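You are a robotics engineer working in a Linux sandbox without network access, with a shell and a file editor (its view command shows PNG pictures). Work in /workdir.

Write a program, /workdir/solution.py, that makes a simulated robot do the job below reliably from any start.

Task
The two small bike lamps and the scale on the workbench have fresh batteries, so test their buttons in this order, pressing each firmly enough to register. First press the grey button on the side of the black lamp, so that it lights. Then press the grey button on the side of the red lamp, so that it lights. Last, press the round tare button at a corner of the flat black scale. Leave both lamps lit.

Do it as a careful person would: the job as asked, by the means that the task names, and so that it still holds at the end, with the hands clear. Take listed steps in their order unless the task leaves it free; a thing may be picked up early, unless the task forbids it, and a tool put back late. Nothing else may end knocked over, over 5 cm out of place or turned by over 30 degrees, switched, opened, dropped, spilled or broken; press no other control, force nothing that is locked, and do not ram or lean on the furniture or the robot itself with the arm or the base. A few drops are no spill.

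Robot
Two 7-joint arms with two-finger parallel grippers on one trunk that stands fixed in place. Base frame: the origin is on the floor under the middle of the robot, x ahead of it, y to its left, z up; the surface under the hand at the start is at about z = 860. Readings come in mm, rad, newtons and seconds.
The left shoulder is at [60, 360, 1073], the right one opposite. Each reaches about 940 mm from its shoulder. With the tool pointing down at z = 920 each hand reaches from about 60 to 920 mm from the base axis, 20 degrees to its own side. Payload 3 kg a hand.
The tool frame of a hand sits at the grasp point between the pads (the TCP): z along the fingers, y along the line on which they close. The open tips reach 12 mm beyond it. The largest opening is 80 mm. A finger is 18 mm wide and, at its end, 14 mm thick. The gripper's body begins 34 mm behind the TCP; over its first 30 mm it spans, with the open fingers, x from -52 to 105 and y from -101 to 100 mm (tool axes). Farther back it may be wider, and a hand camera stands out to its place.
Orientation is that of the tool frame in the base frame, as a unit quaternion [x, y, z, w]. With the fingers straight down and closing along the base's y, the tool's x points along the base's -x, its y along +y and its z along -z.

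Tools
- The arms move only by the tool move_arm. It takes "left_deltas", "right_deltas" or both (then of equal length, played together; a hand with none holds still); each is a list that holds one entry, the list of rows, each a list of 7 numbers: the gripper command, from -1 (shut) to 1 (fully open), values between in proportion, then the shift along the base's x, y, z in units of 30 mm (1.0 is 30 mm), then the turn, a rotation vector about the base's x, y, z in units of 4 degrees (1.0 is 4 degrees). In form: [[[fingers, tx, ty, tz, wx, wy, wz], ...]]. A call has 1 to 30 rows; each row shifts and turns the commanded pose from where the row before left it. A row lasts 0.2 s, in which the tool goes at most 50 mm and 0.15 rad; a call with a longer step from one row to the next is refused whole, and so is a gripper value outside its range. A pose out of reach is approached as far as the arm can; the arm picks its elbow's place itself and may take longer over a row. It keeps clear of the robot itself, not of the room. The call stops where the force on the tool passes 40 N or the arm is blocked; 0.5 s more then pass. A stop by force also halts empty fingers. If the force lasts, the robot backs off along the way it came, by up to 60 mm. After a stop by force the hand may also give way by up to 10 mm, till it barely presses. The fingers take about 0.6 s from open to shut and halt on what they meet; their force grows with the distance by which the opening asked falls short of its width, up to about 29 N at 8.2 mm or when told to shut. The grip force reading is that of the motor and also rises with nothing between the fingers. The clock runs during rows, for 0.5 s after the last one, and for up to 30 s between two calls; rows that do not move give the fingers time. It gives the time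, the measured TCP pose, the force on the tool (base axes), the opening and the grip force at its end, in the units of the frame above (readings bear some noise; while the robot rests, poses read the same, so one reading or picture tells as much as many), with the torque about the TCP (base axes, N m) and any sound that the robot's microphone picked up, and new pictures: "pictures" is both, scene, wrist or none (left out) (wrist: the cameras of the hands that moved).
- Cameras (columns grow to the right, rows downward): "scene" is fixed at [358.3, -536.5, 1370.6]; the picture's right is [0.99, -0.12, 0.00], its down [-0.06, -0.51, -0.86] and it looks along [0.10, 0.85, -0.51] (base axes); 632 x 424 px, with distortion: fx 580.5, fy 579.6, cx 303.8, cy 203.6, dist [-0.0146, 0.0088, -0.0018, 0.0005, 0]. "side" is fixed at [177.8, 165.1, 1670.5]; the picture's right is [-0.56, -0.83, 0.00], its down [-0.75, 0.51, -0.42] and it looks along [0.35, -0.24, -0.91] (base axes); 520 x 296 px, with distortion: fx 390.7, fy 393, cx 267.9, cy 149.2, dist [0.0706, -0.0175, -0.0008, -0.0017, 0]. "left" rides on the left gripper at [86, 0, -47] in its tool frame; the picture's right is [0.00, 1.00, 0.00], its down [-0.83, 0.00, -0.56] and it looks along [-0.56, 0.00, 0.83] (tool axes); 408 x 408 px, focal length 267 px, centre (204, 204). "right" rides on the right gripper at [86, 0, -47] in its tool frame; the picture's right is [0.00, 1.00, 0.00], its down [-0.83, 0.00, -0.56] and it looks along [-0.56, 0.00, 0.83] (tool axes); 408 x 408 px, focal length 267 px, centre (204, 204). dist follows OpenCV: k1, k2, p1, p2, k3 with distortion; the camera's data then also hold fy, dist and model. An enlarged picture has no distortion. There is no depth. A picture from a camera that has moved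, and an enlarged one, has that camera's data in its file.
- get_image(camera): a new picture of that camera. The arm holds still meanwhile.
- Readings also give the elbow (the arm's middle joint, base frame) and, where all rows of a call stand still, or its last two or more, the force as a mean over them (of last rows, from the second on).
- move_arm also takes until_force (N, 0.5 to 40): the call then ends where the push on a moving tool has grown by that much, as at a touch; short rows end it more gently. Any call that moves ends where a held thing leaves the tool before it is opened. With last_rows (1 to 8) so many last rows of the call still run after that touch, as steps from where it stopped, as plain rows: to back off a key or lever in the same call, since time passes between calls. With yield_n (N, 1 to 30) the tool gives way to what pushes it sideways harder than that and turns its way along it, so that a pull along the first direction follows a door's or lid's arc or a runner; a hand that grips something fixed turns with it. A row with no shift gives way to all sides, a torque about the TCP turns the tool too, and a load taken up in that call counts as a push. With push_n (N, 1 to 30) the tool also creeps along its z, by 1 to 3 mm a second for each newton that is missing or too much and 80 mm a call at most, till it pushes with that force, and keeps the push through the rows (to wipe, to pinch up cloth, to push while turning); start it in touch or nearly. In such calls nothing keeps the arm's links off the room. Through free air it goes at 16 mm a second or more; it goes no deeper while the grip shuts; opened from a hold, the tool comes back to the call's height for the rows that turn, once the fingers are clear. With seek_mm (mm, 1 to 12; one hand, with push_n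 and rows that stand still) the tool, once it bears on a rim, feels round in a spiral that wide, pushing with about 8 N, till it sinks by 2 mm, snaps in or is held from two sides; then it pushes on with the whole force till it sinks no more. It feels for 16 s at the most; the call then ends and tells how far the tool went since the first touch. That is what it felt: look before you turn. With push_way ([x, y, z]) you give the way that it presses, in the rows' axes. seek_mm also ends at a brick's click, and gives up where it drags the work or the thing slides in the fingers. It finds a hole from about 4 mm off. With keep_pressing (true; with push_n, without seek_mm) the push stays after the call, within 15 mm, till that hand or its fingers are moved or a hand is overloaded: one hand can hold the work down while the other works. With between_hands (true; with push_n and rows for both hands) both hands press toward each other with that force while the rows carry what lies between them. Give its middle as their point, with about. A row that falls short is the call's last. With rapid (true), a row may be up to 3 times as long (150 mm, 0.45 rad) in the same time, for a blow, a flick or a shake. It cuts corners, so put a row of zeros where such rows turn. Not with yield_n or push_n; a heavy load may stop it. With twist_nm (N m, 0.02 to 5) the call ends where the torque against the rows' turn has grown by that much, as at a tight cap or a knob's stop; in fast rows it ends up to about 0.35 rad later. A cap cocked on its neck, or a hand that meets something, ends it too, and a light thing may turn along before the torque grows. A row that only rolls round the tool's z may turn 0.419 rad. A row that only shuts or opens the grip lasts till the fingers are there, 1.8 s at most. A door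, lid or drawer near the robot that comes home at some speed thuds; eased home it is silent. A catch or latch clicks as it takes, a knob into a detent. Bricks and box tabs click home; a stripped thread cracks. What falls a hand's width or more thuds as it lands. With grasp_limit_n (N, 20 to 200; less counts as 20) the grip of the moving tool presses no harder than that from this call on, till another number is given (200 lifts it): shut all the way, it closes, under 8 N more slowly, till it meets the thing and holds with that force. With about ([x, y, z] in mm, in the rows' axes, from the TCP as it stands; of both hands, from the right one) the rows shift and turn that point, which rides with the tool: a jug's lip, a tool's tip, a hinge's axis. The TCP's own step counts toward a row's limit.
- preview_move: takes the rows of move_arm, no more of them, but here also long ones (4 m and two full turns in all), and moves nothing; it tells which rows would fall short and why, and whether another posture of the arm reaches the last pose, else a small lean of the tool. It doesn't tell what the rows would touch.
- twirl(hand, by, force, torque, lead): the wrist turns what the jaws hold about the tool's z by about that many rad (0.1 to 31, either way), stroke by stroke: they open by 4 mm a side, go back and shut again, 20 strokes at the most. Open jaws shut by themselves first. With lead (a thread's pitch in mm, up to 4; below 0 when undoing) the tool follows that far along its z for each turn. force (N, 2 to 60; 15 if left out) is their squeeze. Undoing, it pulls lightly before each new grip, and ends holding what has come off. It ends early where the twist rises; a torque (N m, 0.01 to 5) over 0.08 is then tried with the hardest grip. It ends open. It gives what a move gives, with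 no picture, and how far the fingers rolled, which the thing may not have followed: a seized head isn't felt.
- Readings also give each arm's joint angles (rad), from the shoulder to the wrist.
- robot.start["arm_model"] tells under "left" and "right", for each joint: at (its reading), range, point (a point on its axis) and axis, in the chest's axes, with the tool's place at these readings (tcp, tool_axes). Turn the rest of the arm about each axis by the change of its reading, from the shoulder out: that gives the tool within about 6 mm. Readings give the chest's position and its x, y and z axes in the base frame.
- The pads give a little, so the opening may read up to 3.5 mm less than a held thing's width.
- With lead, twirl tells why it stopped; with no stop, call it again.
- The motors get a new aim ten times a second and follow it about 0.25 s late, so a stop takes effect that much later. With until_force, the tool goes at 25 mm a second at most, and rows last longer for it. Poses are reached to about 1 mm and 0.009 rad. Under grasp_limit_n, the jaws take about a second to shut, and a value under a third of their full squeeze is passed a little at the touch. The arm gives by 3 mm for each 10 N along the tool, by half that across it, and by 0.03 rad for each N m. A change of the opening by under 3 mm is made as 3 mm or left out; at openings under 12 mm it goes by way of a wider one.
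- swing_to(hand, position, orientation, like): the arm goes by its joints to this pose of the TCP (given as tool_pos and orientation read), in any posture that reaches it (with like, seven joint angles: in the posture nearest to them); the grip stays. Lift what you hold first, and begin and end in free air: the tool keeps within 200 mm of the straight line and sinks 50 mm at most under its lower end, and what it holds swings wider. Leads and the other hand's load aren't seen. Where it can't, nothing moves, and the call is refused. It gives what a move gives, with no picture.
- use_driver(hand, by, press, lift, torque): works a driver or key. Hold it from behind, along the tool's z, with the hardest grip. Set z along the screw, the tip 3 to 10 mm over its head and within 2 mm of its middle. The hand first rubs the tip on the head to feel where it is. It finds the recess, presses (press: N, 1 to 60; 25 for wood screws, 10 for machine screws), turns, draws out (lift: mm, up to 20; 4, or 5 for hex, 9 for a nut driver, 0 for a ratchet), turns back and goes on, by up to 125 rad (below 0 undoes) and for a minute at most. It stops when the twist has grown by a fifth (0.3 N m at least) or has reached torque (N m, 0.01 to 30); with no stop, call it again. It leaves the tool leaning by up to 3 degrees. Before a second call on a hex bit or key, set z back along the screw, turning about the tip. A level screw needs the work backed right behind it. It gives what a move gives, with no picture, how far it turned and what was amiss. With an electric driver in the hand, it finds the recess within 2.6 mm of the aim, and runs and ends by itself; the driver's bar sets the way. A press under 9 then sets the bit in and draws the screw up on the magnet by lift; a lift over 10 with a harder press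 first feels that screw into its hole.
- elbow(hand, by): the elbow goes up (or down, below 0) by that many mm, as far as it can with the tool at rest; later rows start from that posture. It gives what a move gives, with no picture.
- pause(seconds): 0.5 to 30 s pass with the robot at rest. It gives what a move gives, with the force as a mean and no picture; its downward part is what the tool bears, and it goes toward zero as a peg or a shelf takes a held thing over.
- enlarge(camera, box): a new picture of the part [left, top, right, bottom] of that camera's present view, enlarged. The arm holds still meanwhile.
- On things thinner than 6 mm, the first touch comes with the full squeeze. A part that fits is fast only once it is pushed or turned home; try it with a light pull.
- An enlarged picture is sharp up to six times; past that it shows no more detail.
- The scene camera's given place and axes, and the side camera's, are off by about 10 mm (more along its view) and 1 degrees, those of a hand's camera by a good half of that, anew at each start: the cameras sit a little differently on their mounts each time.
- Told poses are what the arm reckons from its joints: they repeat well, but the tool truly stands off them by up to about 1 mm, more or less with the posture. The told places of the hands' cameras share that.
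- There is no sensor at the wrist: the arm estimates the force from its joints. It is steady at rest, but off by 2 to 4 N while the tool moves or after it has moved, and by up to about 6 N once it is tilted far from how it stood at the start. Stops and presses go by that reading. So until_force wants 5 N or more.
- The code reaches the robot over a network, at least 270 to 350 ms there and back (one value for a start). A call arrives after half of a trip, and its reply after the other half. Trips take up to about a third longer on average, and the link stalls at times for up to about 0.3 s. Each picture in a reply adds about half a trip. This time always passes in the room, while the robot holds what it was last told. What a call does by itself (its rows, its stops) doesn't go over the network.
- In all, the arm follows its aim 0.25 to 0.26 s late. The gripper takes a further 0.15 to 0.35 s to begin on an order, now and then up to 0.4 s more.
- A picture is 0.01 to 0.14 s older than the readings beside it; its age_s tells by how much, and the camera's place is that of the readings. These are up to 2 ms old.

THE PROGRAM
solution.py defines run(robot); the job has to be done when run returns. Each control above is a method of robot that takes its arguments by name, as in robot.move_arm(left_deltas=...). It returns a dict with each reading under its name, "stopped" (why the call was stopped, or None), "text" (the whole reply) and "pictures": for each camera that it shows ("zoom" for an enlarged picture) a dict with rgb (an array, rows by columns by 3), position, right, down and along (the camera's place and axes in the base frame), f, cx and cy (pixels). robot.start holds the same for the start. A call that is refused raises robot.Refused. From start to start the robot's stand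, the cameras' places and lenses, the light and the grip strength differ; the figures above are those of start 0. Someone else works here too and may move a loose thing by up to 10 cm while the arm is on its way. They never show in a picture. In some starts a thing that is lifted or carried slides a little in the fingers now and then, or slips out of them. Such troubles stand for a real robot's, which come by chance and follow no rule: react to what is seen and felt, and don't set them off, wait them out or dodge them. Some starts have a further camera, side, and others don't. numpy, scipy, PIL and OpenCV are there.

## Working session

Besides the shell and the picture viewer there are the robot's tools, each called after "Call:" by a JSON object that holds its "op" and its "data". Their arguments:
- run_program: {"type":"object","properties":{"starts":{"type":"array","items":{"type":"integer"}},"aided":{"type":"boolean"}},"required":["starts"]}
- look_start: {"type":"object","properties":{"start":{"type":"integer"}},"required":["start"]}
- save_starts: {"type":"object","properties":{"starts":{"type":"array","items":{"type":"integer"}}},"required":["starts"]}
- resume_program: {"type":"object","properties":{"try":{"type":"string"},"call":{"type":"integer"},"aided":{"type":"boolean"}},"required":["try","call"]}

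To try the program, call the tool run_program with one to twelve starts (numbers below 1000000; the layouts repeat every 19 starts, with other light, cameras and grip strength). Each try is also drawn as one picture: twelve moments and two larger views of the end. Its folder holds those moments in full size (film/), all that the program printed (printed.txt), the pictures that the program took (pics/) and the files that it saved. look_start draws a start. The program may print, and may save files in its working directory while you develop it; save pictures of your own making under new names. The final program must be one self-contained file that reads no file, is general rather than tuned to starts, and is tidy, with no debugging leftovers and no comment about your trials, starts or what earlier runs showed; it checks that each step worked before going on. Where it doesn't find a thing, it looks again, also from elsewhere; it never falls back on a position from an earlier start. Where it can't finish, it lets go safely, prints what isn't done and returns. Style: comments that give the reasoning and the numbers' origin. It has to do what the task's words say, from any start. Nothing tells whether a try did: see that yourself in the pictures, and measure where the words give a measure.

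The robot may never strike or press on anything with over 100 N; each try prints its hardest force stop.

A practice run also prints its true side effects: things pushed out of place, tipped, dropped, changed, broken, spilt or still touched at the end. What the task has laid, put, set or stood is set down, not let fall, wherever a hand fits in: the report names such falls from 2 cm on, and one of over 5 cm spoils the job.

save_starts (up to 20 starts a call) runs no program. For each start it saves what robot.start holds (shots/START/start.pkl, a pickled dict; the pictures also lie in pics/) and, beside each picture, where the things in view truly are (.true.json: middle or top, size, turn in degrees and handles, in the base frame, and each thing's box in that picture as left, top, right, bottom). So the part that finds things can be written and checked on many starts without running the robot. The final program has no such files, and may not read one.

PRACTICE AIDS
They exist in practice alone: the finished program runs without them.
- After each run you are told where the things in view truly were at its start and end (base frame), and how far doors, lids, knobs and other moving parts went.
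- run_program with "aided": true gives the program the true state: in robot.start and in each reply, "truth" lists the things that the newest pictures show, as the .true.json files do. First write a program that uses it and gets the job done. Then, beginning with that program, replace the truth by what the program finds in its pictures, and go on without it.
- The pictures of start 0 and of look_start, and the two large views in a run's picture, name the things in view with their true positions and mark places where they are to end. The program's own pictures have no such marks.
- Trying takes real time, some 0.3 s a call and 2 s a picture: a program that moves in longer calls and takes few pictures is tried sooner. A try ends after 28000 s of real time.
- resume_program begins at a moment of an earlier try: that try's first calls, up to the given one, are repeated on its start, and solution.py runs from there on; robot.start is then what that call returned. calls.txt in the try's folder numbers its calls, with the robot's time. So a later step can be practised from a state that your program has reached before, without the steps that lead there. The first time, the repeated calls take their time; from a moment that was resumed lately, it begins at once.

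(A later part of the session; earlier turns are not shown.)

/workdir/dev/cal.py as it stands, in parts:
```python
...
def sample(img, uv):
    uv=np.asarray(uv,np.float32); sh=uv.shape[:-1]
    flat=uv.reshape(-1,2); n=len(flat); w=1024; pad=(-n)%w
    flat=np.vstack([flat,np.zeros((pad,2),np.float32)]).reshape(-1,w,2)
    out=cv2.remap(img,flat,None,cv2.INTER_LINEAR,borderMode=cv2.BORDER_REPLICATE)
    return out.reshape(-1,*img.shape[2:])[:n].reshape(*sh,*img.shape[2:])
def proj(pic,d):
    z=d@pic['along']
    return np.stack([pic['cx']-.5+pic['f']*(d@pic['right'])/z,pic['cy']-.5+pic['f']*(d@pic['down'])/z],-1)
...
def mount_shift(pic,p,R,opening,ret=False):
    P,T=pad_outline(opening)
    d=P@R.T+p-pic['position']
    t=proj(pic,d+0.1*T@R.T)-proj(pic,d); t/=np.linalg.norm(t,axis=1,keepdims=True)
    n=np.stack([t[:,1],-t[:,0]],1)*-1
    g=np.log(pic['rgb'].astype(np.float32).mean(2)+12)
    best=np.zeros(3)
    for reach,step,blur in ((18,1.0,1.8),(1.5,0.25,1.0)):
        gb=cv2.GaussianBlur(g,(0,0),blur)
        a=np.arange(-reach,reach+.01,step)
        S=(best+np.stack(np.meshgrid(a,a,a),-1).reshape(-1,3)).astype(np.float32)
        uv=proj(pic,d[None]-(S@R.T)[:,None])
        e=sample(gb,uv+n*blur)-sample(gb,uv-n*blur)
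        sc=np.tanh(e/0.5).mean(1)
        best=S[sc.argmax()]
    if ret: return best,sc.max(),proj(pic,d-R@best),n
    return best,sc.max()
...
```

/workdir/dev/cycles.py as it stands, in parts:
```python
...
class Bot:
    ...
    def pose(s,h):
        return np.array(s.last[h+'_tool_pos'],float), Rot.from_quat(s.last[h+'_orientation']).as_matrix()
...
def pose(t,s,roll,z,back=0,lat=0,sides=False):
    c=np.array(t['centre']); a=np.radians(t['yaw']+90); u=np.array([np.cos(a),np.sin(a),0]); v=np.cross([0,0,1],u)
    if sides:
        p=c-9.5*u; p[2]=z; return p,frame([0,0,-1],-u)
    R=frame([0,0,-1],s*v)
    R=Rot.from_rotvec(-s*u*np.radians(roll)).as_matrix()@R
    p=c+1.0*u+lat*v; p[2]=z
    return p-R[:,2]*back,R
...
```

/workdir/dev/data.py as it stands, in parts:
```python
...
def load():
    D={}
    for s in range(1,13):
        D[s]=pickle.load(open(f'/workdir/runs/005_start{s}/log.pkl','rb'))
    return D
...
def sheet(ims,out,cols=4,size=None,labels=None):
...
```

View /workdir/view/a.png

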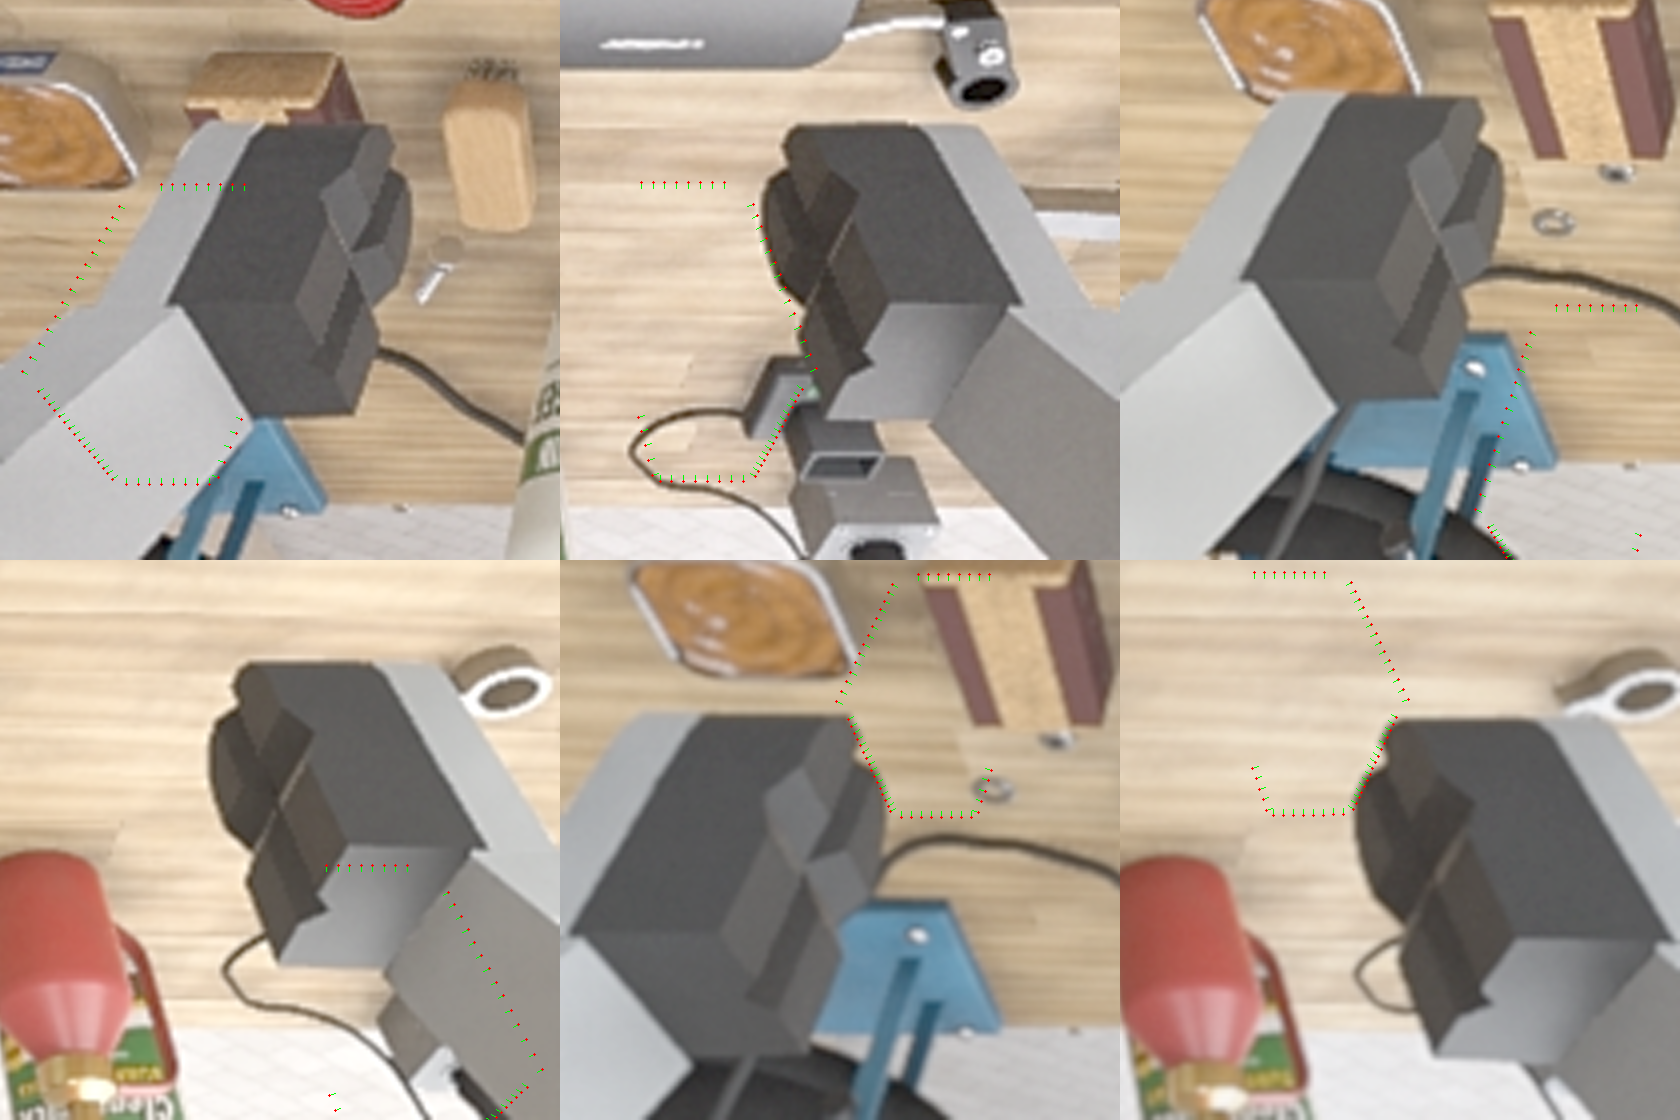

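```bash
cd /workdir/dev && sed -i 's/n=np.stack(\[t\[:,1\],-t\[:,0\]\],1)\*-1/n=np.stack([t[:,1],-t[:,0]],1)/' cal.py && python3 cal.py
```

```text
1 left [-2.625 -1.75   2.625] dev [0.1 0.1 7.6 0.4] sc 0.47 0.3
1 right [ 0.   -3.25  0.  ] dev [1.5 1.  1.2 0.2 0.2 0.2 0.2 0.2 0.  0.2 0.2] sc 0.5 0.22
2 left [ 1.25 -0.25 -4.5 ] dev [0.2 0.2 0.8 0.2] sc 0.49 0.23
2 right [  2.75   5.5  -10.  ] dev [1.2 0.8 1.5 0.2 0.2 0.2 0.2 0.2 0.2 0.2 0.5] sc 0.57 0.25
3 left [-1.875 -2.375  3.75 ] dev [0.6 7.1 0.9 0.6 0.6 0.6 0.9 7.1] sc 0.45 0.24
3 right [-6. -2.  1.] dev [1.  1.  1.2 0.2 0.5 1.  0.2] sc 0.53 0.23
4 left [-1.75  -6.    -6.375] dev [0.4 0.2 0.6 0.2] sc 0.58 0.3
4 right [-2.75 -0.25 -3.75] dev [1.  0.8 1.  0.2 1.  0.5 1.  0.2 1.2 0.5 0.2] sc 0.5 0.23
5 left [ 0.125 -2.875 -2.125] dev [6.4 0.1 0.4 0.6] sc 0.47 0.24
5 right [-3.5   0.75 -3.5 ] dev [1.5 1.  1.5 0.5 0.5 0.5 0.5 0.8 0.2 0.2 0.2] sc 0.54 0.24
6 left [-3.125 -1.25   4.25 ] dev [0.4 0.5 0.2 0.5 1.  0.5 0.4 0.2] sc 0.5 0.23
6 right [ 2.75 -8.   -1.75] dev [0.5 0.8 0.8 0.2 0.8 0.2 0.2] sc 0.47 0.23
7 left [10.375  4.875 -2.75 ] dev [4.1 3.9 3.9 4.1] sc 0.49 0.25
7 right [-4.75 -0.25 -9.5 ] dev [1.2 1.2 1.2 0.5 0.2 0.5 0.2 0.2 0.2 0.2 0. ] sc 0.58 0.23
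8 left [ 2.375 -3.     2.   ] dev [0.2 0.6 0.2 0.4] sc 0.51 0.24
8 right [ 0.25 -3.5   2.75] dev [7.5 0.8 7.8 0.5 0.2 0.5 0.8 0.2 0.5 0.5 0.5] sc 0.49 0.25
9 left [ 1.125 -1.875  2.125] dev [0.4 0.6 0.9 1.1 0.6 0.6 0.4 0.4] sc 0.5 0.25
9 right [-9.   -0.75  8.75] dev [0.8 1.2 1.  0.5 0.5 0.2 0.5] sc 0.46 0.2
10 left [ 3.125  1.625 -5.875] dev [7.4 0.1 0.6 0.1] sc 0.48 0.22
10 right [ 5.5 -1.5 -6.5] dev [0.8 1.  1.  0.2 0.2 0.2 0.2 0.2 0.2 0.2 0.2] sc 0.5 0.24
11 left [-11.625  -4.25    0.75 ] dev [0.4 0.2 0.2 0.2] sc 0.49 0.23
11 right [ 3.    1.25 -4.25] dev [0.8 0.8 1.2 0.5 0.2 0.2 0.2 0.5 1.  0.2 0.5] sc 0.58 0.24
12 left [10.     5.125 -3.25 ] dev [0.2 7.2 0.2 0.1] sc 0.48 0.2
12 right [-4.75  6.25  5.25] dev [ 1.8 10.   2.   0.   0.2  0.2  0.   0.2  0.2  0.2  0.5] sc 0.4 0.23
```

View /workdir/view/a.png

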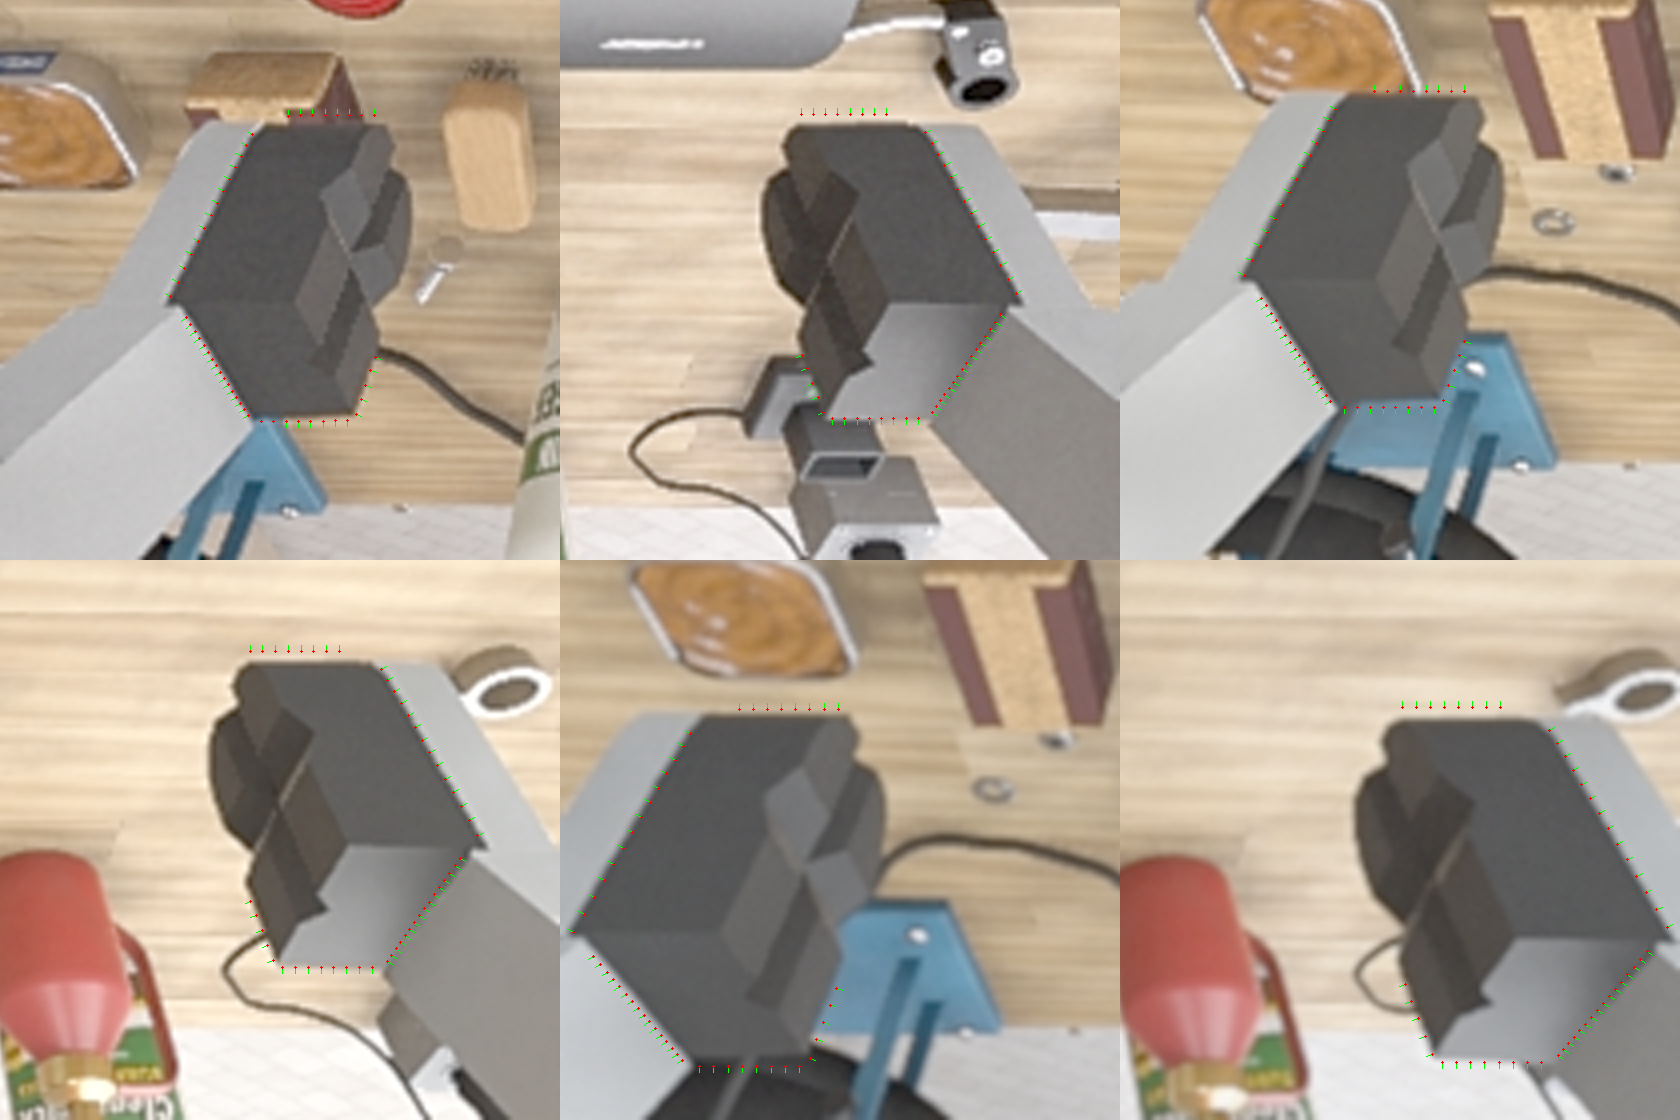

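```bash
cd /workdir/dev && cat > lampfit.py <<'EOF'
import numpy as np, cv2
from cal import *
BENCH=860.
def disc(r,z,n=20,c=(0,0)):
    a=np.arange(n)*2*np.pi/n
    return np.stack([c[0]+r*np.cos(a),c[1]+r*np.sin(a),np.full(n,float(z))],1)
def rounded(hx,hy,r,z):
    d=disc(r,z,20); a=(np.arange(20)+.5)*2*np.pi/20
    return np.stack([r*np.cos(a)+np.sign(np.cos(a))*(hx-r),r*np.sin(a)+np.sign(np.sin(a))*(hy-r),np.full(20,float(z))],1)
def parts(G):
    body=np.vstack([rounded(G['bx'],G['by'],G['br'],0),rounded(G['bx'],G['by'],G['br'],72)])
    head=np.vstack([disc(G['h0'],G['hz0']),disc(19.5,78),disc(19.5,G['hz2'])])
    lens=disc(G['lr'],G['lz'],24)
    d=disc(6,0,12); button=np.vstack([np.stack([np.full(12,x),d[:,0],52+d[:,1]],1) for x in (-13,-17)])
    rings=[disc(r,z,16,(G['rc'],0)) for r in (G['r0'],G['r1']) for z in (G['rz']-G['rw']/2,G['rz']+G['rw']/2)]
    ring=[np.array([q[k] for q in rings for k in (i-1,i)]) for i in range(16)]
    return dict(body=[body],head=[head],lens=[lens],button=[button],ring=ring)
G0=dict(bx=13,by=17,br=6,h0=17,hz0=70,hz2=85.5,lr=17,lz=88,rc=25,r0=12,r1=13.75,rz=49,rw=11)
def place(P,pose):
    x,y,z,yaw=pose; c,s=np.cos(yaw),np.sin(yaw)
    return P@np.array([[c,s,0],[-s,c,0],[0,0,1]])+[x,y,z]
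def corrected(e,shift):
    pic=dict(e['pic']); pic['position']=pic['position']+e['pose'][1]@shift; return pic
def true_pose(e,name):
    t=e['truth'][name+' bike lamp']; a=np.radians(t['yaw']+90)
    return np.array([t['centre'][0]-9.5*np.cos(a),t['centre'][1]-9.5*np.sin(a),860,a])
if __name__=='__main__':
    from data import *
    D=load(); ims=[]; M=parts(G0)
    for s,tag in [(1,'low_front'),(1,'low_rear'),(1,'surveyzoom_rear'),(6,'low_front'),(6,'hover_rear'),(6,'surveyzoom_front')]:
        e=get(D,s,tag); h=e['hand']
        S=np.median([mount_shift(q['pic'],*q['pose'],q['opening'])[0] for q in D[s] if q['hand']==h and q['tag'].startswith(('hover_f','hover_r','low_f','low_r'))],0)
        pic=corrected(e,S); pose=true_pose(e,tag.split('_')[1])
        c=proj(pic,place(np.array([[8,0,50.]]),pose)[0]-pic['position']); half=45*pic['f']/np.linalg.norm(pose[:3]+[0,0,60]-pic['position']); k=280/half
        A=np.array([[k,0,280-k*c[0]],[0,k,280-k*c[1]]])
        im=cv2.warpAffine((255*(pic['rgb']/255.)**.6).astype(np.uint8),A,(560,560),flags=cv2.INTER_CUBIC)
        for n,L in M.items():
            for P in L:
                uv=(proj(pic,place(P,pose)-pic['position'])-c)*k+280
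                cv2.polylines(im,[cv2.convexHull(uv.round().astype(np.int32))],True,(0,255,0),1)
        ims.append(im)
    sheet(ims,'../view/a.png',3)
EOF
python3 lampfit.py
```

```text
(no output)
```

View /workdir/view/a.png

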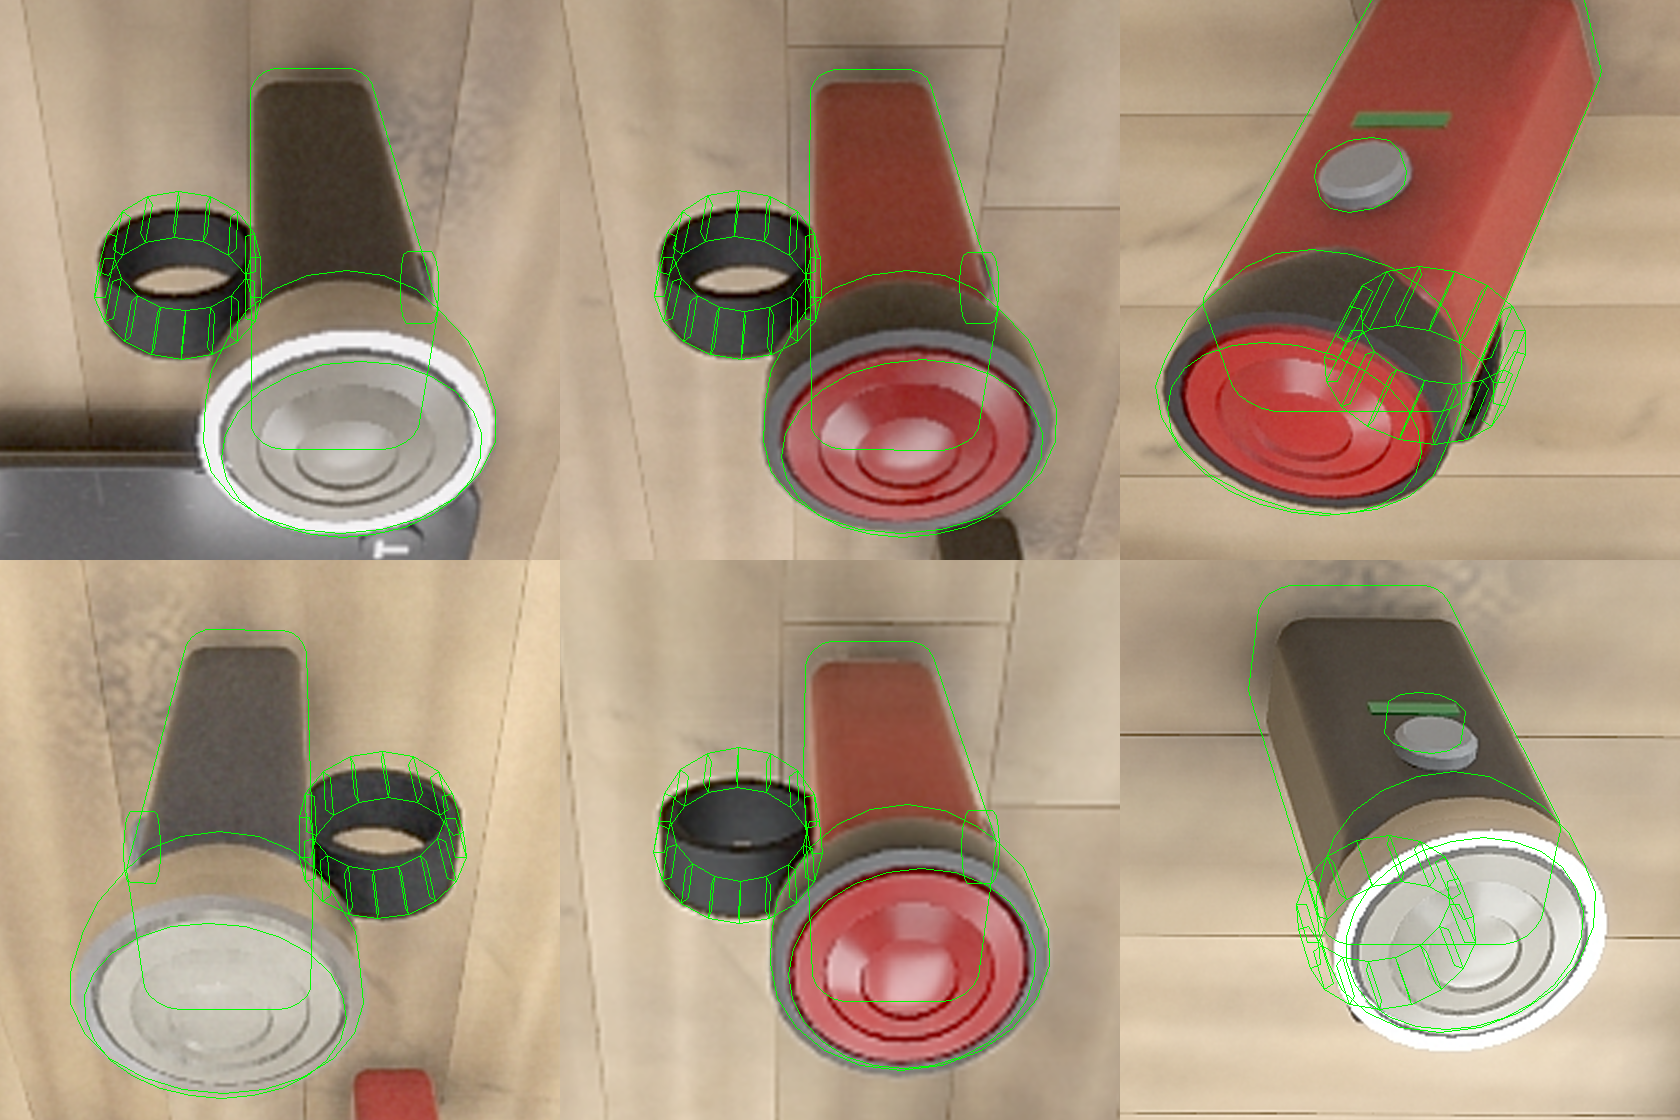

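```bash
cd /workdir/dev && cat >> lampfit.py <<'EOF'
EOF
cat > lf2.py <<'EOF'
from lampfit import *
def evidence(rgb):
    c=cv2.GaussianBlur(rgb.astype(np.float32),(0,0),0.6)+8
    r,g,b=np.log(c).transpose(2,0,1); v=np.maximum(np.maximum(r,g),b)
    warm=r-b
    wood=(warm>0.25)&(r-g<0.5)
    v0=np.median(v[wood]); w0=np.median(warm[wood])
    lim=lambda x:np.clip(x,-1,1).astype(np.float32)
    red=lim((r-g-0.62)/0.25)
    dark=np.minimum(lim((v0-0.70-v)/0.25),-red)
    pale=np.minimum(lim((0.55*w0-warm)/0.12),-dark)
    return dict(red=red,dark=dark,pale=pale)
if __name__=='__main__':
    from data import *
    D=load(); ims=[]
    for s,tag in [(1,'survey'),(3,'low_front'),(10,'hover_front'),(7,'hover_rear'),(9,'low_front'),(6,'low_front'),(10,'lowlit_rear'),(7,'surveyzoom_front')]:
        e=get(D,s,tag); E=evidence(e['pic']['rgb'])
        ims+=[e['pic']['rgb'],np.dstack([E['red'],E['pale'],E['dark']])*127+128]
    sheet(ims,'../view/a.png',4)
EOF
python3 lf2.py
```

```text
(no output)
```

View /workdir/view/a.png

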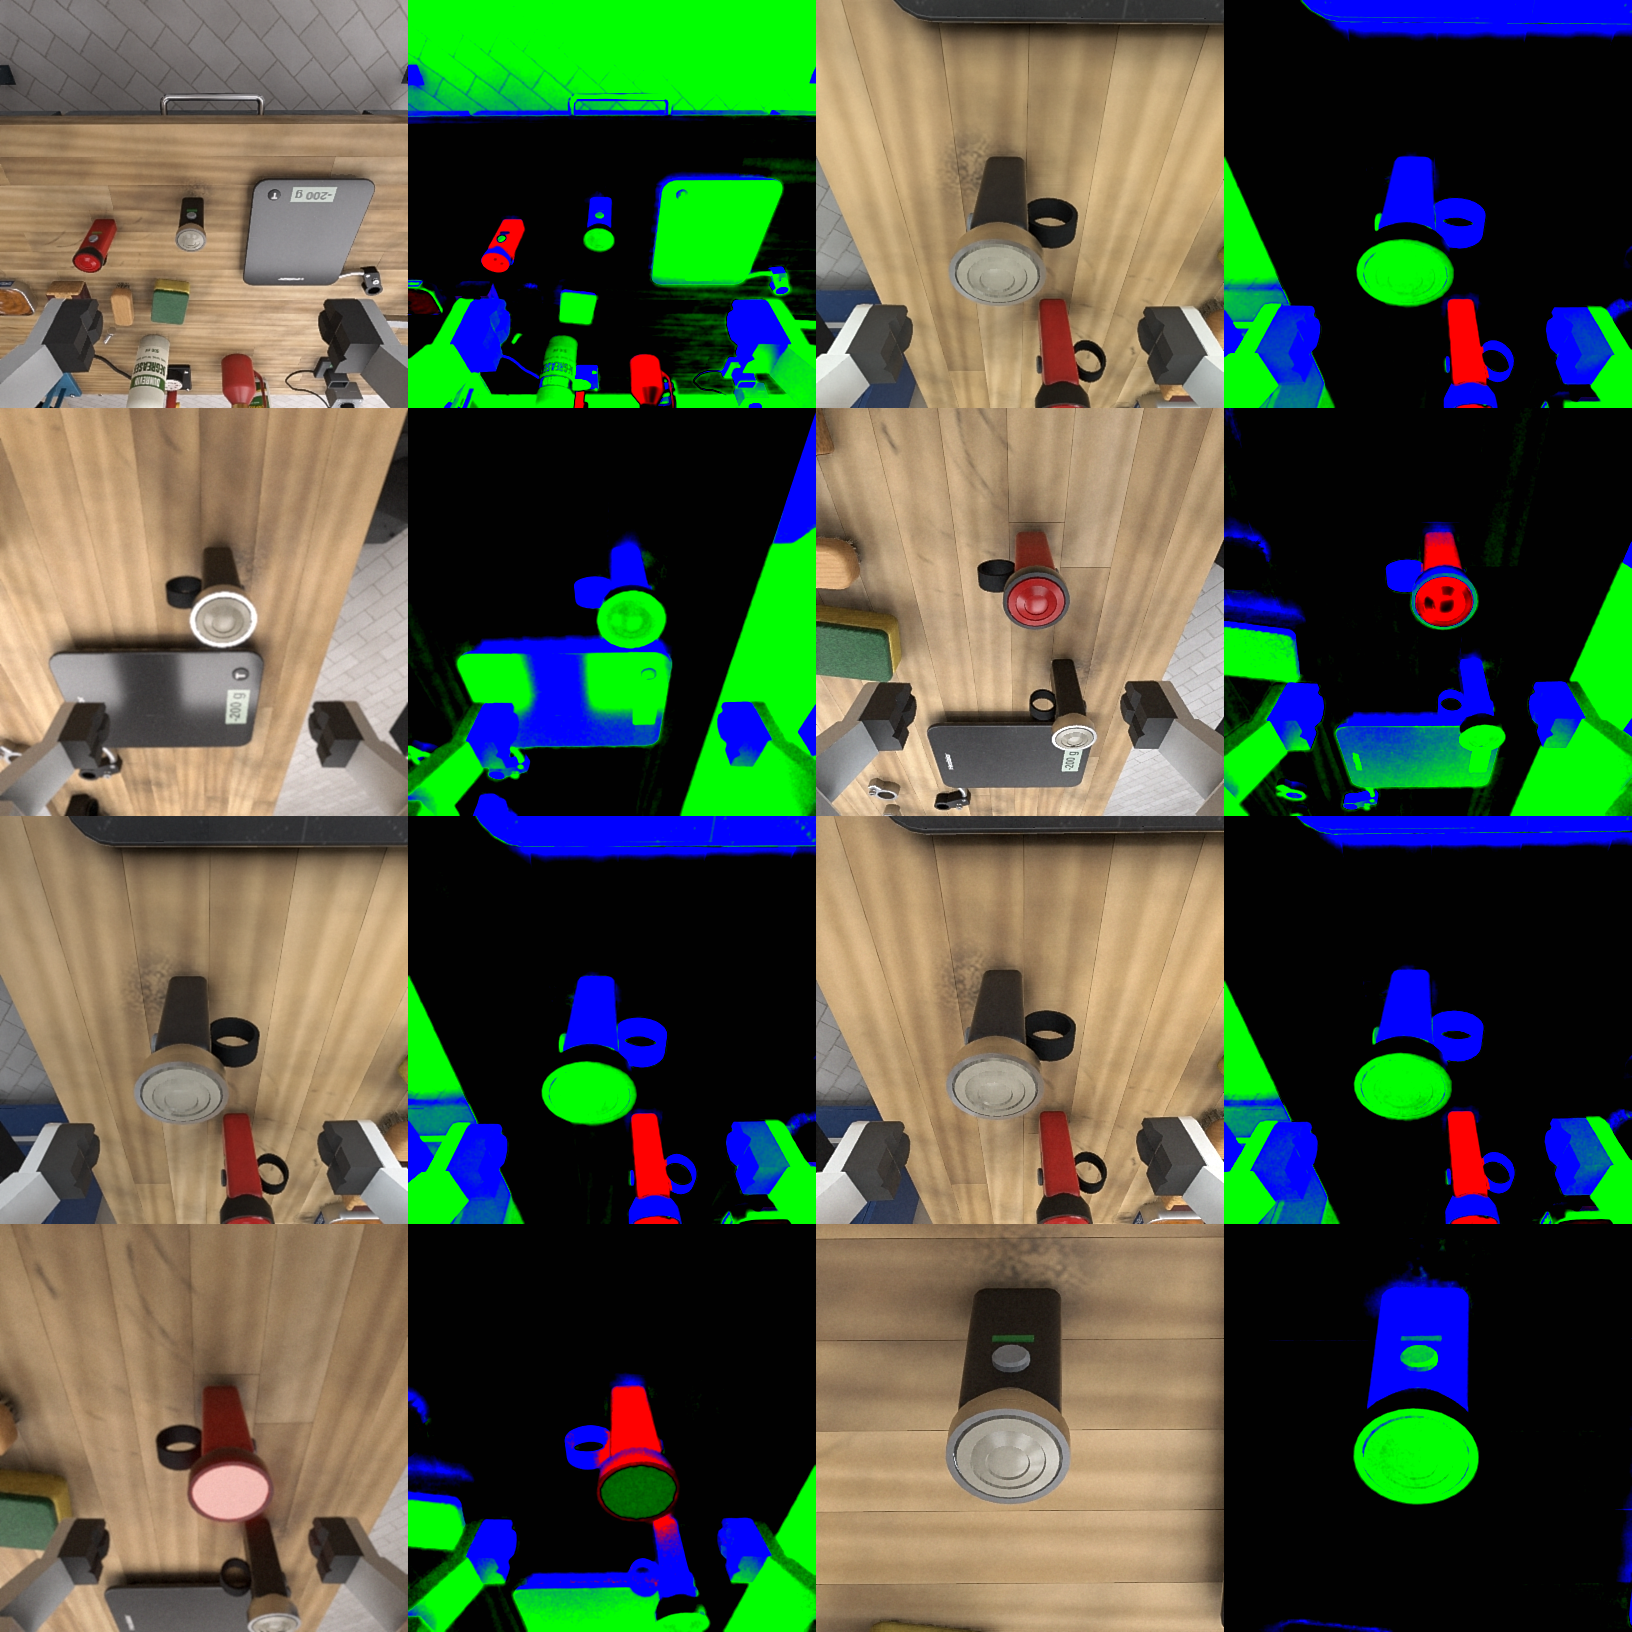

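```bash
cd /workdir/dev && cat > lf3.py <<'EOF'
from lampfit import *
from scipy.optimize import minimize
import pickle,os
def evidence(rgb):
    c=cv2.GaussianBlur(rgb.astype(np.float32),(0,0),0.6)+8
    r,g,b=np.log(c).transpose(2,0,1); v=np.maximum(np.maximum(r,g),b)
    warm=r-b; rosy=r-2*g+b
    wood=(warm>0.25)&(r-g<0.5)
    v0=np.median(v[wood]); w0=np.median(warm[wood]); p0=np.median(rosy[wood])
    lim=lambda x:np.clip(x,-1,1).astype(np.float32)
    red=lim((r-g-0.62)/0.25)
    dark=np.minimum(lim((v0-0.80-v)/0.25),-red)
    pale=np.minimum(lim((0.55*w0-warm)/0.12),-dark)
    pink=np.minimum(lim((rosy-p0-0.2)/0.12),-dark)
    return dict(red=red,dark=dark,pale=pale,pink=pink)
def parts(G):
    body=np.vstack([rounded(G['bx'],G['by'],G['br'],0),rounded(G['bx'],G['by'],G['br'],72)])
    head=np.vstack([disc(G['h0'],G['hz0']),disc(G['R'],78),disc(G['R'],G['top'])])
    d=disc(G['bu'],0,12); button=np.vstack([np.stack([np.full(12,x),d[:,0],52+d[:,1]],1) for x in (-13,-16)])
    rings=[disc(r,z,12,(G['rc'],0)) for r in (G['r1']-1.5,G['r1']) for z in (G['rz']-G['rw']/2,G['rz']+G['rw']/2)]
    ring=[np.array([q[k] for q in rings for k in (i-1,i)]) for i in range(12)]
    return dict(body=[body],head=[head],bezel=[disc(G['R'],G['top'],24)],lens=[disc(G['lr'],G['top'],24)],button=[button],ring=ring)
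G1=dict(bx=12,by=15.5,br=5,h0=17,hz0=72,R=19.5,top=85.5,lr=16.5,rc=25,r1=13.5,rz=51,rw=11,bu=6)
NAMES=['body','head','bezel','lens','button','ring']
class Fit:
    def __init__(s,pic,kind,near,N=200):
        E=evidence(pic['rgb']); s.pic=pic; s.N=N
        d=np.r_[near[:2],910]-pic['position']; s.c=proj(pic,d); s.k=(d@pic['along'])/pic['f']/0.7
        A=np.array([[s.k,0,N/2-s.k*s.c[0]],[0,s.k,N/2-s.k*s.c[1]]])
        E={n:cv2.warpAffine(v,A,(N,N)) for n,v in E.items()}
        s.rgb=cv2.warpAffine(pic['rgb'],A,(N,N))
        Z=np.zeros((N,N),np.float32)
        if kind=='front': L=[E['dark'],Z,E['pale'],E['pale'],E['pale'],E['dark']]
        else: L=[E['red'],E['dark'],np.maximum(E['dark'],np.maximum(E['pale'],E['pink'])),E['pink'],E['pale'],E['dark']]
        s.L=np.stack([Z]+L).reshape(7,-1); s.idx=np.arange(N*N)
    def labels(s,M,pose):
        lab=np.zeros((s.N,s.N),np.uint8); pic=s.pic
        facing=(pic['position'][:2]-pose[:2])@[np.cos(pose[3]),np.sin(pose[3])]
        order=['button','body','ring'] if facing>12 else ['ring','body','button'] if facing<-12 else ['ring','button','body']
        for n in order+['head','bezel','lens']:
            uv=((proj(pic,place(np.array(M[n]),pose)-pic['position'])-s.c)*s.k+s.N/2)*16
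            for q in uv.astype(np.int32): cv2.fillConvexPoly(lab,cv2.convexHull(q),NAMES.index(n)+1,8,4)
        return lab
    def score(s,M,pose):
        lab=s.labels(M,pose).ravel(); i=np.flatnonzero(lab)
        return s.L[lab[i],i].sum()/4000
    def refine(s,M,pose,freez=False):
        pose=np.array(pose,float); best=s.score(M,pose)
        ray=np.r_[pose[:2],910]-s.pic['position']; ray/=np.linalg.norm(ray)
        dirs=[np.array([1,0,0,0.]),np.array([0,1,0,0.]),np.array([0,0,0,.06])]+([np.r_[ray*2,0]] if freez else [])
        for step in (2,1,.5,.25):
            moved=True
            while moved:
                moved=False
                for d in dirs:
                    for sg in (1,-1):
                        q=pose+sg*step*d; sc=s.score(M,q)
                        if sc>best: best,pose,moved=sc,q,True; break
        return pose,best
def shifts(D):
    if os.path.exists('shifts.pkl'): return pickle.load(open('shifts.pkl','rb'))
    S={(s,h):np.median([mount_shift(e['pic'],*e['pose'],e['opening'])[0] for e in D[s] if e['hand']==h and e['opening']>79 and 'zoom' not in e['tag'] and 'down' not in e['tag']],0) for s in D for h in ('left','right')}
    pickle.dump(S,open('shifts.pkl','wb')); return S
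if __name__=='__main__':
    from data import *
    import time
    D=load(); S=shifts(D); G=dict(G1)
    C=[]
    for s in D:
        for tag in ('hover_front','hover_rear','low_front','low_rear','surveyzoom_front','surveyzoom_rear'):
            e=get(D,s,tag); k=tag.split('_')[1]; tp=true_pose(e,k)
            C.append([s,tag,e,Fit(corrected(e,S[s,e['hand']]),k,tp),tp,tp.copy()])
    for it in range(3):
        M=parts(G); t=time.time()
        for c in C: c[5]=c[3].refine(M,c[5],True)[0]
        tot=lambda G:(lambda M:np.mean([c[3].score(M,c[5]) for c in C]))(parts(G))
        b=tot(G); print(it,b,(time.time()-t)/len(C))
        for step in (1,.5,.25):
            for k in G:
                if k in('R',): continue
                for sg in (1,-1):
                    H=dict(G); H[k]+=sg*step; v=tot(H)
                    if v>b: b,G=v,H; break
        print(b,G)
    M=parts(G)
    for fz in (False,True):
      for tag in ('hover_front','hover_rear','low_front','low_rear','surveyzoom_front','surveyzoom_rear'):
        R=[]
        for c in C:
            if c[1]==tag:
                d=c[3].refine(M,c[4],fz)[0]-c[4]; Rt=c[2]['pose'][1]; R.append([*(d[:3]@Rt),np.degrees(d[3])])
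        R=np.array(R); print(fz,tag,'mean',R.mean(0).round(1),'sd',R.std(0).round(1),'max',np.abs(R).max(0).round(1))
EOF
python3 lf3.py
```

```text
0 1.0948873 0.01910194754600525
1.1264187 {'bx': 12, 'by': 15.75, 'br': 5, 'h0': 17.25, 'hz0': 72.25, 'R': 19.5, 'top': 85.5, 'lr': 15.5, 'rc': 24.75, 'r1': 11.75, 'rz': 49.5, 'rw': 12.75, 'bu': 5.5}
1 1.1337501 0.015148818492889404
1.1420999 {'bx': 12, 'by': 15.75, 'br': 5, 'h0': 17.25, 'hz0': 72.25, 'R': 19.5, 'top': 85.5, 'lr': 15.5, 'rc': 25.5, 'r1': 10.75, 'rz': 49.25, 'rw': 14.5, 'bu': 5.5}
2 1.1434854 0.011382844712999132
1.143532 {'bx': 12, 'by': 15.75, 'br': 5, 'h0': 17.25, 'hz0': 72.25, 'R': 19.5, 'top': 85.5, 'lr': 15.5, 'rc': 25.5, 'r1': 10.75, 'rz': 49.25, 'rw': 15.0, 'bu': 5.5}
False hover_front mean [-0.4 -0.4 -0.   0.6] sd [0.5 0.9 0.  1.6] max [1.  2.3 0.  3.4]
False hover_rear mean [-0.7 -0.6 -0.   0.5] sd [0.7 0.6 0.  1.1] max [2.  2.  0.  3.4]
False low_front mean [-0.8 -0.2  0.   0.5] sd [0.5 0.7 0.  1.5] max [2.  1.5 0.  3.4]
False low_rear mean [-1.1 -0.4 -0.   0.1] sd [0.5 0.3 0.  0.8] max [2.  1.  0.  1.7]
False surveyzoom_front mean [-1.2 -0.2 -0.  -0.4] sd [2.6 1.4 0.  1. ] max [6.  2.8 0.  1.7]
False surveyzoom_rear mean [-1.7 -0.7 -0.  -0.5] sd [3.2 1.7 0.  1. ] max [8.  4.5 0.  1.7]
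True hover_front mean [ 0.4 -0.5 -1.5  1.1] sd [1.4 1.  2.  2. ] max [2.6 2.1 3.9 4.3]
True hover_rear mean [-3.2 -0.4  4.1 -0.6] sd [1.  0.8 1.2 0.9] max [4.9 2.2 6.1 1.7]
True low_front mean [ 1.1 -0.5 -2.8  0.6] sd [2.2 0.8 2.8 1.8] max [3.8 1.7 6.5 3.4]
True low_rear mean [-2.8 -0.2  2.1 -0.1] sd [0.7 0.4 0.9 0.4] max [4.2 1.  3.5 0.9]
True surveyzoom_front mean [-2.7 -0.2  1.8 -0.4] sd [2.4 1.4 1.9 1.1] max [6.9 3.2 4.7 2.6]
True surveyzoom_rear mean [-8.  -3.6  6.8 -0.3] sd [2.5 2.3 2.2 0.5] max [12.4  7.5  9.5  1.7]
```

```bash
cd /workdir/dev && cat > cal2.py <<'EOF'
from cal import *
F0=dict(tip=9.,rear=-6.,th=9.,th2=8.3,far=-9.,inn=0.)
def pad_outline(h,F):
    c=[(9,h+1,F['tip']),(9,h+F['th'],F['tip']),(9,h+F['th'],F['rear']),(F['far'],h+F['th2'],F['rear']),(F['far'],h+F['inn'],F['rear']),(F['far'],h+F['inn'],0)]
    c=np.array(c,float); t=np.linspace(.1,.9,8)[:,None,None]
    P=(c[:-1]*(1-t)+c[1:]*t).reshape(-1,3); T=np.tile(np.diff(c,axis=0),(8,1))
    m=[1,-1,1]
    return np.vstack([P,P*m]),np.vstack([T,-T*m])
def scorer(e,F,blur):
    pic=e['pic']; p,R=e['pose']
    P,T=pad_outline(e['opening']/2,F)
    d=P@R.T+p-pic['position']
    t=proj(pic,d+0.01*T@R.T)-proj(pic,d); t/=np.linalg.norm(t,axis=1,keepdims=True)
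    n=np.stack([t[:,1],-t[:,0]],1)
    if ('g',blur) not in e:
        g=np.log(pic['rgb'].astype(np.float32).mean(2)+12); e['g',blur]=cv2.GaussianBlur(g,(0,0),blur); e['m']=np.median(g)
    gb=e['g',blur]
    def f(S):
        uv=proj(pic,d[None]-(S@R.T)[:,None])
        i=sample(gb,uv-n*blur)
        return np.tanh((sample(gb,uv+n*blur)-i)/0.4).mean(1)+0.3*np.tanh((e['m']-0.5-sample(gb,uv-n*5))/0.3).mean(1)
    return f
def cube(r,s):
    a=np.arange(-r,r+.01,s); return np.stack(np.meshgrid(a,a,a),-1).reshape(-1,3)
def solve(es,F,start=None):
    best=np.zeros(3) if start is None else start
    for reach,step,blur in ((18,1.0,1.8),(1.5,0.25,1.0))[start is not None:]:
        S=best+cube(reach,step); sc=sum(scorer(e,F,blur)(S) for e in es)/len(es); best=S[sc.argmax()]
    return best,sc.max()
if __name__=='__main__':
    from data import *
    D=load(); S=pickle.load(open('shifts.pkl','rb')); F=dict(F0)
    ES={(s,h):[e for e in D[s] if e['hand']==h and e['opening']>79 and 'zoom' not in e['tag'] and 'down' not in e['tag']] for s,h in S}
    S[7,'left']=solve(ES[7,'left'],F)[0]
    tot=lambda F:np.mean([solve(ES[k][:4:2]+ES[k][-1:],F,S[k])[1] for k in S])
    b=tot(F); print(b)
    for step in (.5,.5,.25):
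        for k in ('tip','th2','far','inn'):
            for sg in (1,-1):
                H=dict(F); H[k]+=sg*step; v=tot(H)
                if v>b: b,F=v,H; break
    print(b,F)
    N={}
    for k in S:
        r=[solve([e],F) for e in ES[k]]; X=np.array([x[0] for x in r]); m=np.median(X,0); N[k]=m
        print(k,m,(m-S[k]).round(1),'dev',np.abs(X-m).max(1).round(1).max(),'min sc',round(min(x[1] for x in r),2))
    print(np.mean(list(N.values()),0),np.std(list(N.values()),0))
    pickle.dump(N,open('shifts2.pkl','wb'))
EOF
python3 cal2.py
```

```text
0.70007944
0.7228904 {'tip': 8.25, 'rear': -6.0, 'th': 9.0, 'th2': 9.3, 'far': -9.0, 'inn': 0.0}
(1, 'left') [-2.875 -1.625  2.   ] [-0.2  0.1 -0.6] dev 5.0 min sc 0.54
(1, 'right') [ 0.   -3.25 -0.75] [ 0.   0.  -0.8] dev 1.8 min sc 0.82
(2, 'left') [ 1.125 -0.375 -5.   ] [-0.1 -0.1 -0.5] dev 0.9 min sc 0.77
(2, 'right') [  3.     5.5  -10.75] [ 0.2  0.  -0.8] dev 1.5 min sc 0.91
(3, 'left') [-2.125 -2.25   3.   ] [-0.2  0.1 -0.8] dev 1.0 min sc 0.7
(3, 'right') [-6.  -2.   0.5] [ 0.   0.  -0.5] dev 1.2 min sc 0.85
(4, 'left') [-1.75 -6.   -7.  ] [ 0.   0.  -0.6] dev 0.5 min sc 0.87
(4, 'right') [-2.75 -0.25 -4.5 ] [ 0.   0.  -0.8] dev 1.2 min sc 0.85
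(5, 'left') [ 0.    -3.    -2.125] [-0.1 -0.1  0. ] dev 0.9 min sc 0.79
(5, 'right') [-3.5   0.75 -4.  ] [ 0.   0.  -0.5] dev 1.5 min sc 0.88
(6, 'left') [-3.25  -1.375  3.75 ] [-0.1 -0.1 -0.5] dev 1.0 min sc 0.64
(6, 'right') [ 2.75 -8.   -2.5 ] [ 0.   0.  -0.8] dev 0.8 min sc 0.69
(7, 'left') [ 6.125  2.5   -1.75 ] [-0.1  0.  -0.8] dev 7.1 min sc 0.65
(7, 'right') [ -4.5   -0.25 -10.  ] [ 0.2  0.  -0.5] dev 1.2 min sc 0.9
(8, 'left') [ 2.25  -2.875  1.25 ] [-0.1  0.1 -0.8] dev 0.5 min sc 0.83
(8, 'right') [ 0.25 -3.5   2.5 ] [ 0.   0.  -0.2] dev 0.8 min sc 0.79
(9, 'left') [ 1.    -1.875  1.125] [-0.1  0.  -1. ] dev 1.0 min sc 0.68
(9, 'right') [-9.25 -0.75  8.  ] [-0.2  0.  -0.8] dev 1.2 min sc 0.68
(10, 'left') [ 3.125  1.25  -6.25 ] [ 0.  -0.4 -0.4] dev 0.5 min sc 0.77
(10, 'right') [ 5.5  -1.5  -7.25] [ 0.   0.  -0.8] dev 1.0 min sc 0.82
(11, 'left') [-11.75   -4.25    0.125] [-0.1  0.  -0.6] dev 0.2 min sc 0.83
(11, 'right') [ 3.    1.25 -5.  ] [ 0.   0.  -0.8] dev 1.0 min sc 0.82
(12, 'left') [ 2.     0.125 -0.125] [-8.  -5.   3.1] dev 0.9 min sc 0.67
(12, 'right') [-4.75  6.25  5.  ] [ 0.   0.  -0.2] dev 2.2 min sc 0.57
[-0.93229167 -1.0625     -1.65625   ] [4.29282638 3.099059   4.63866927]
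```

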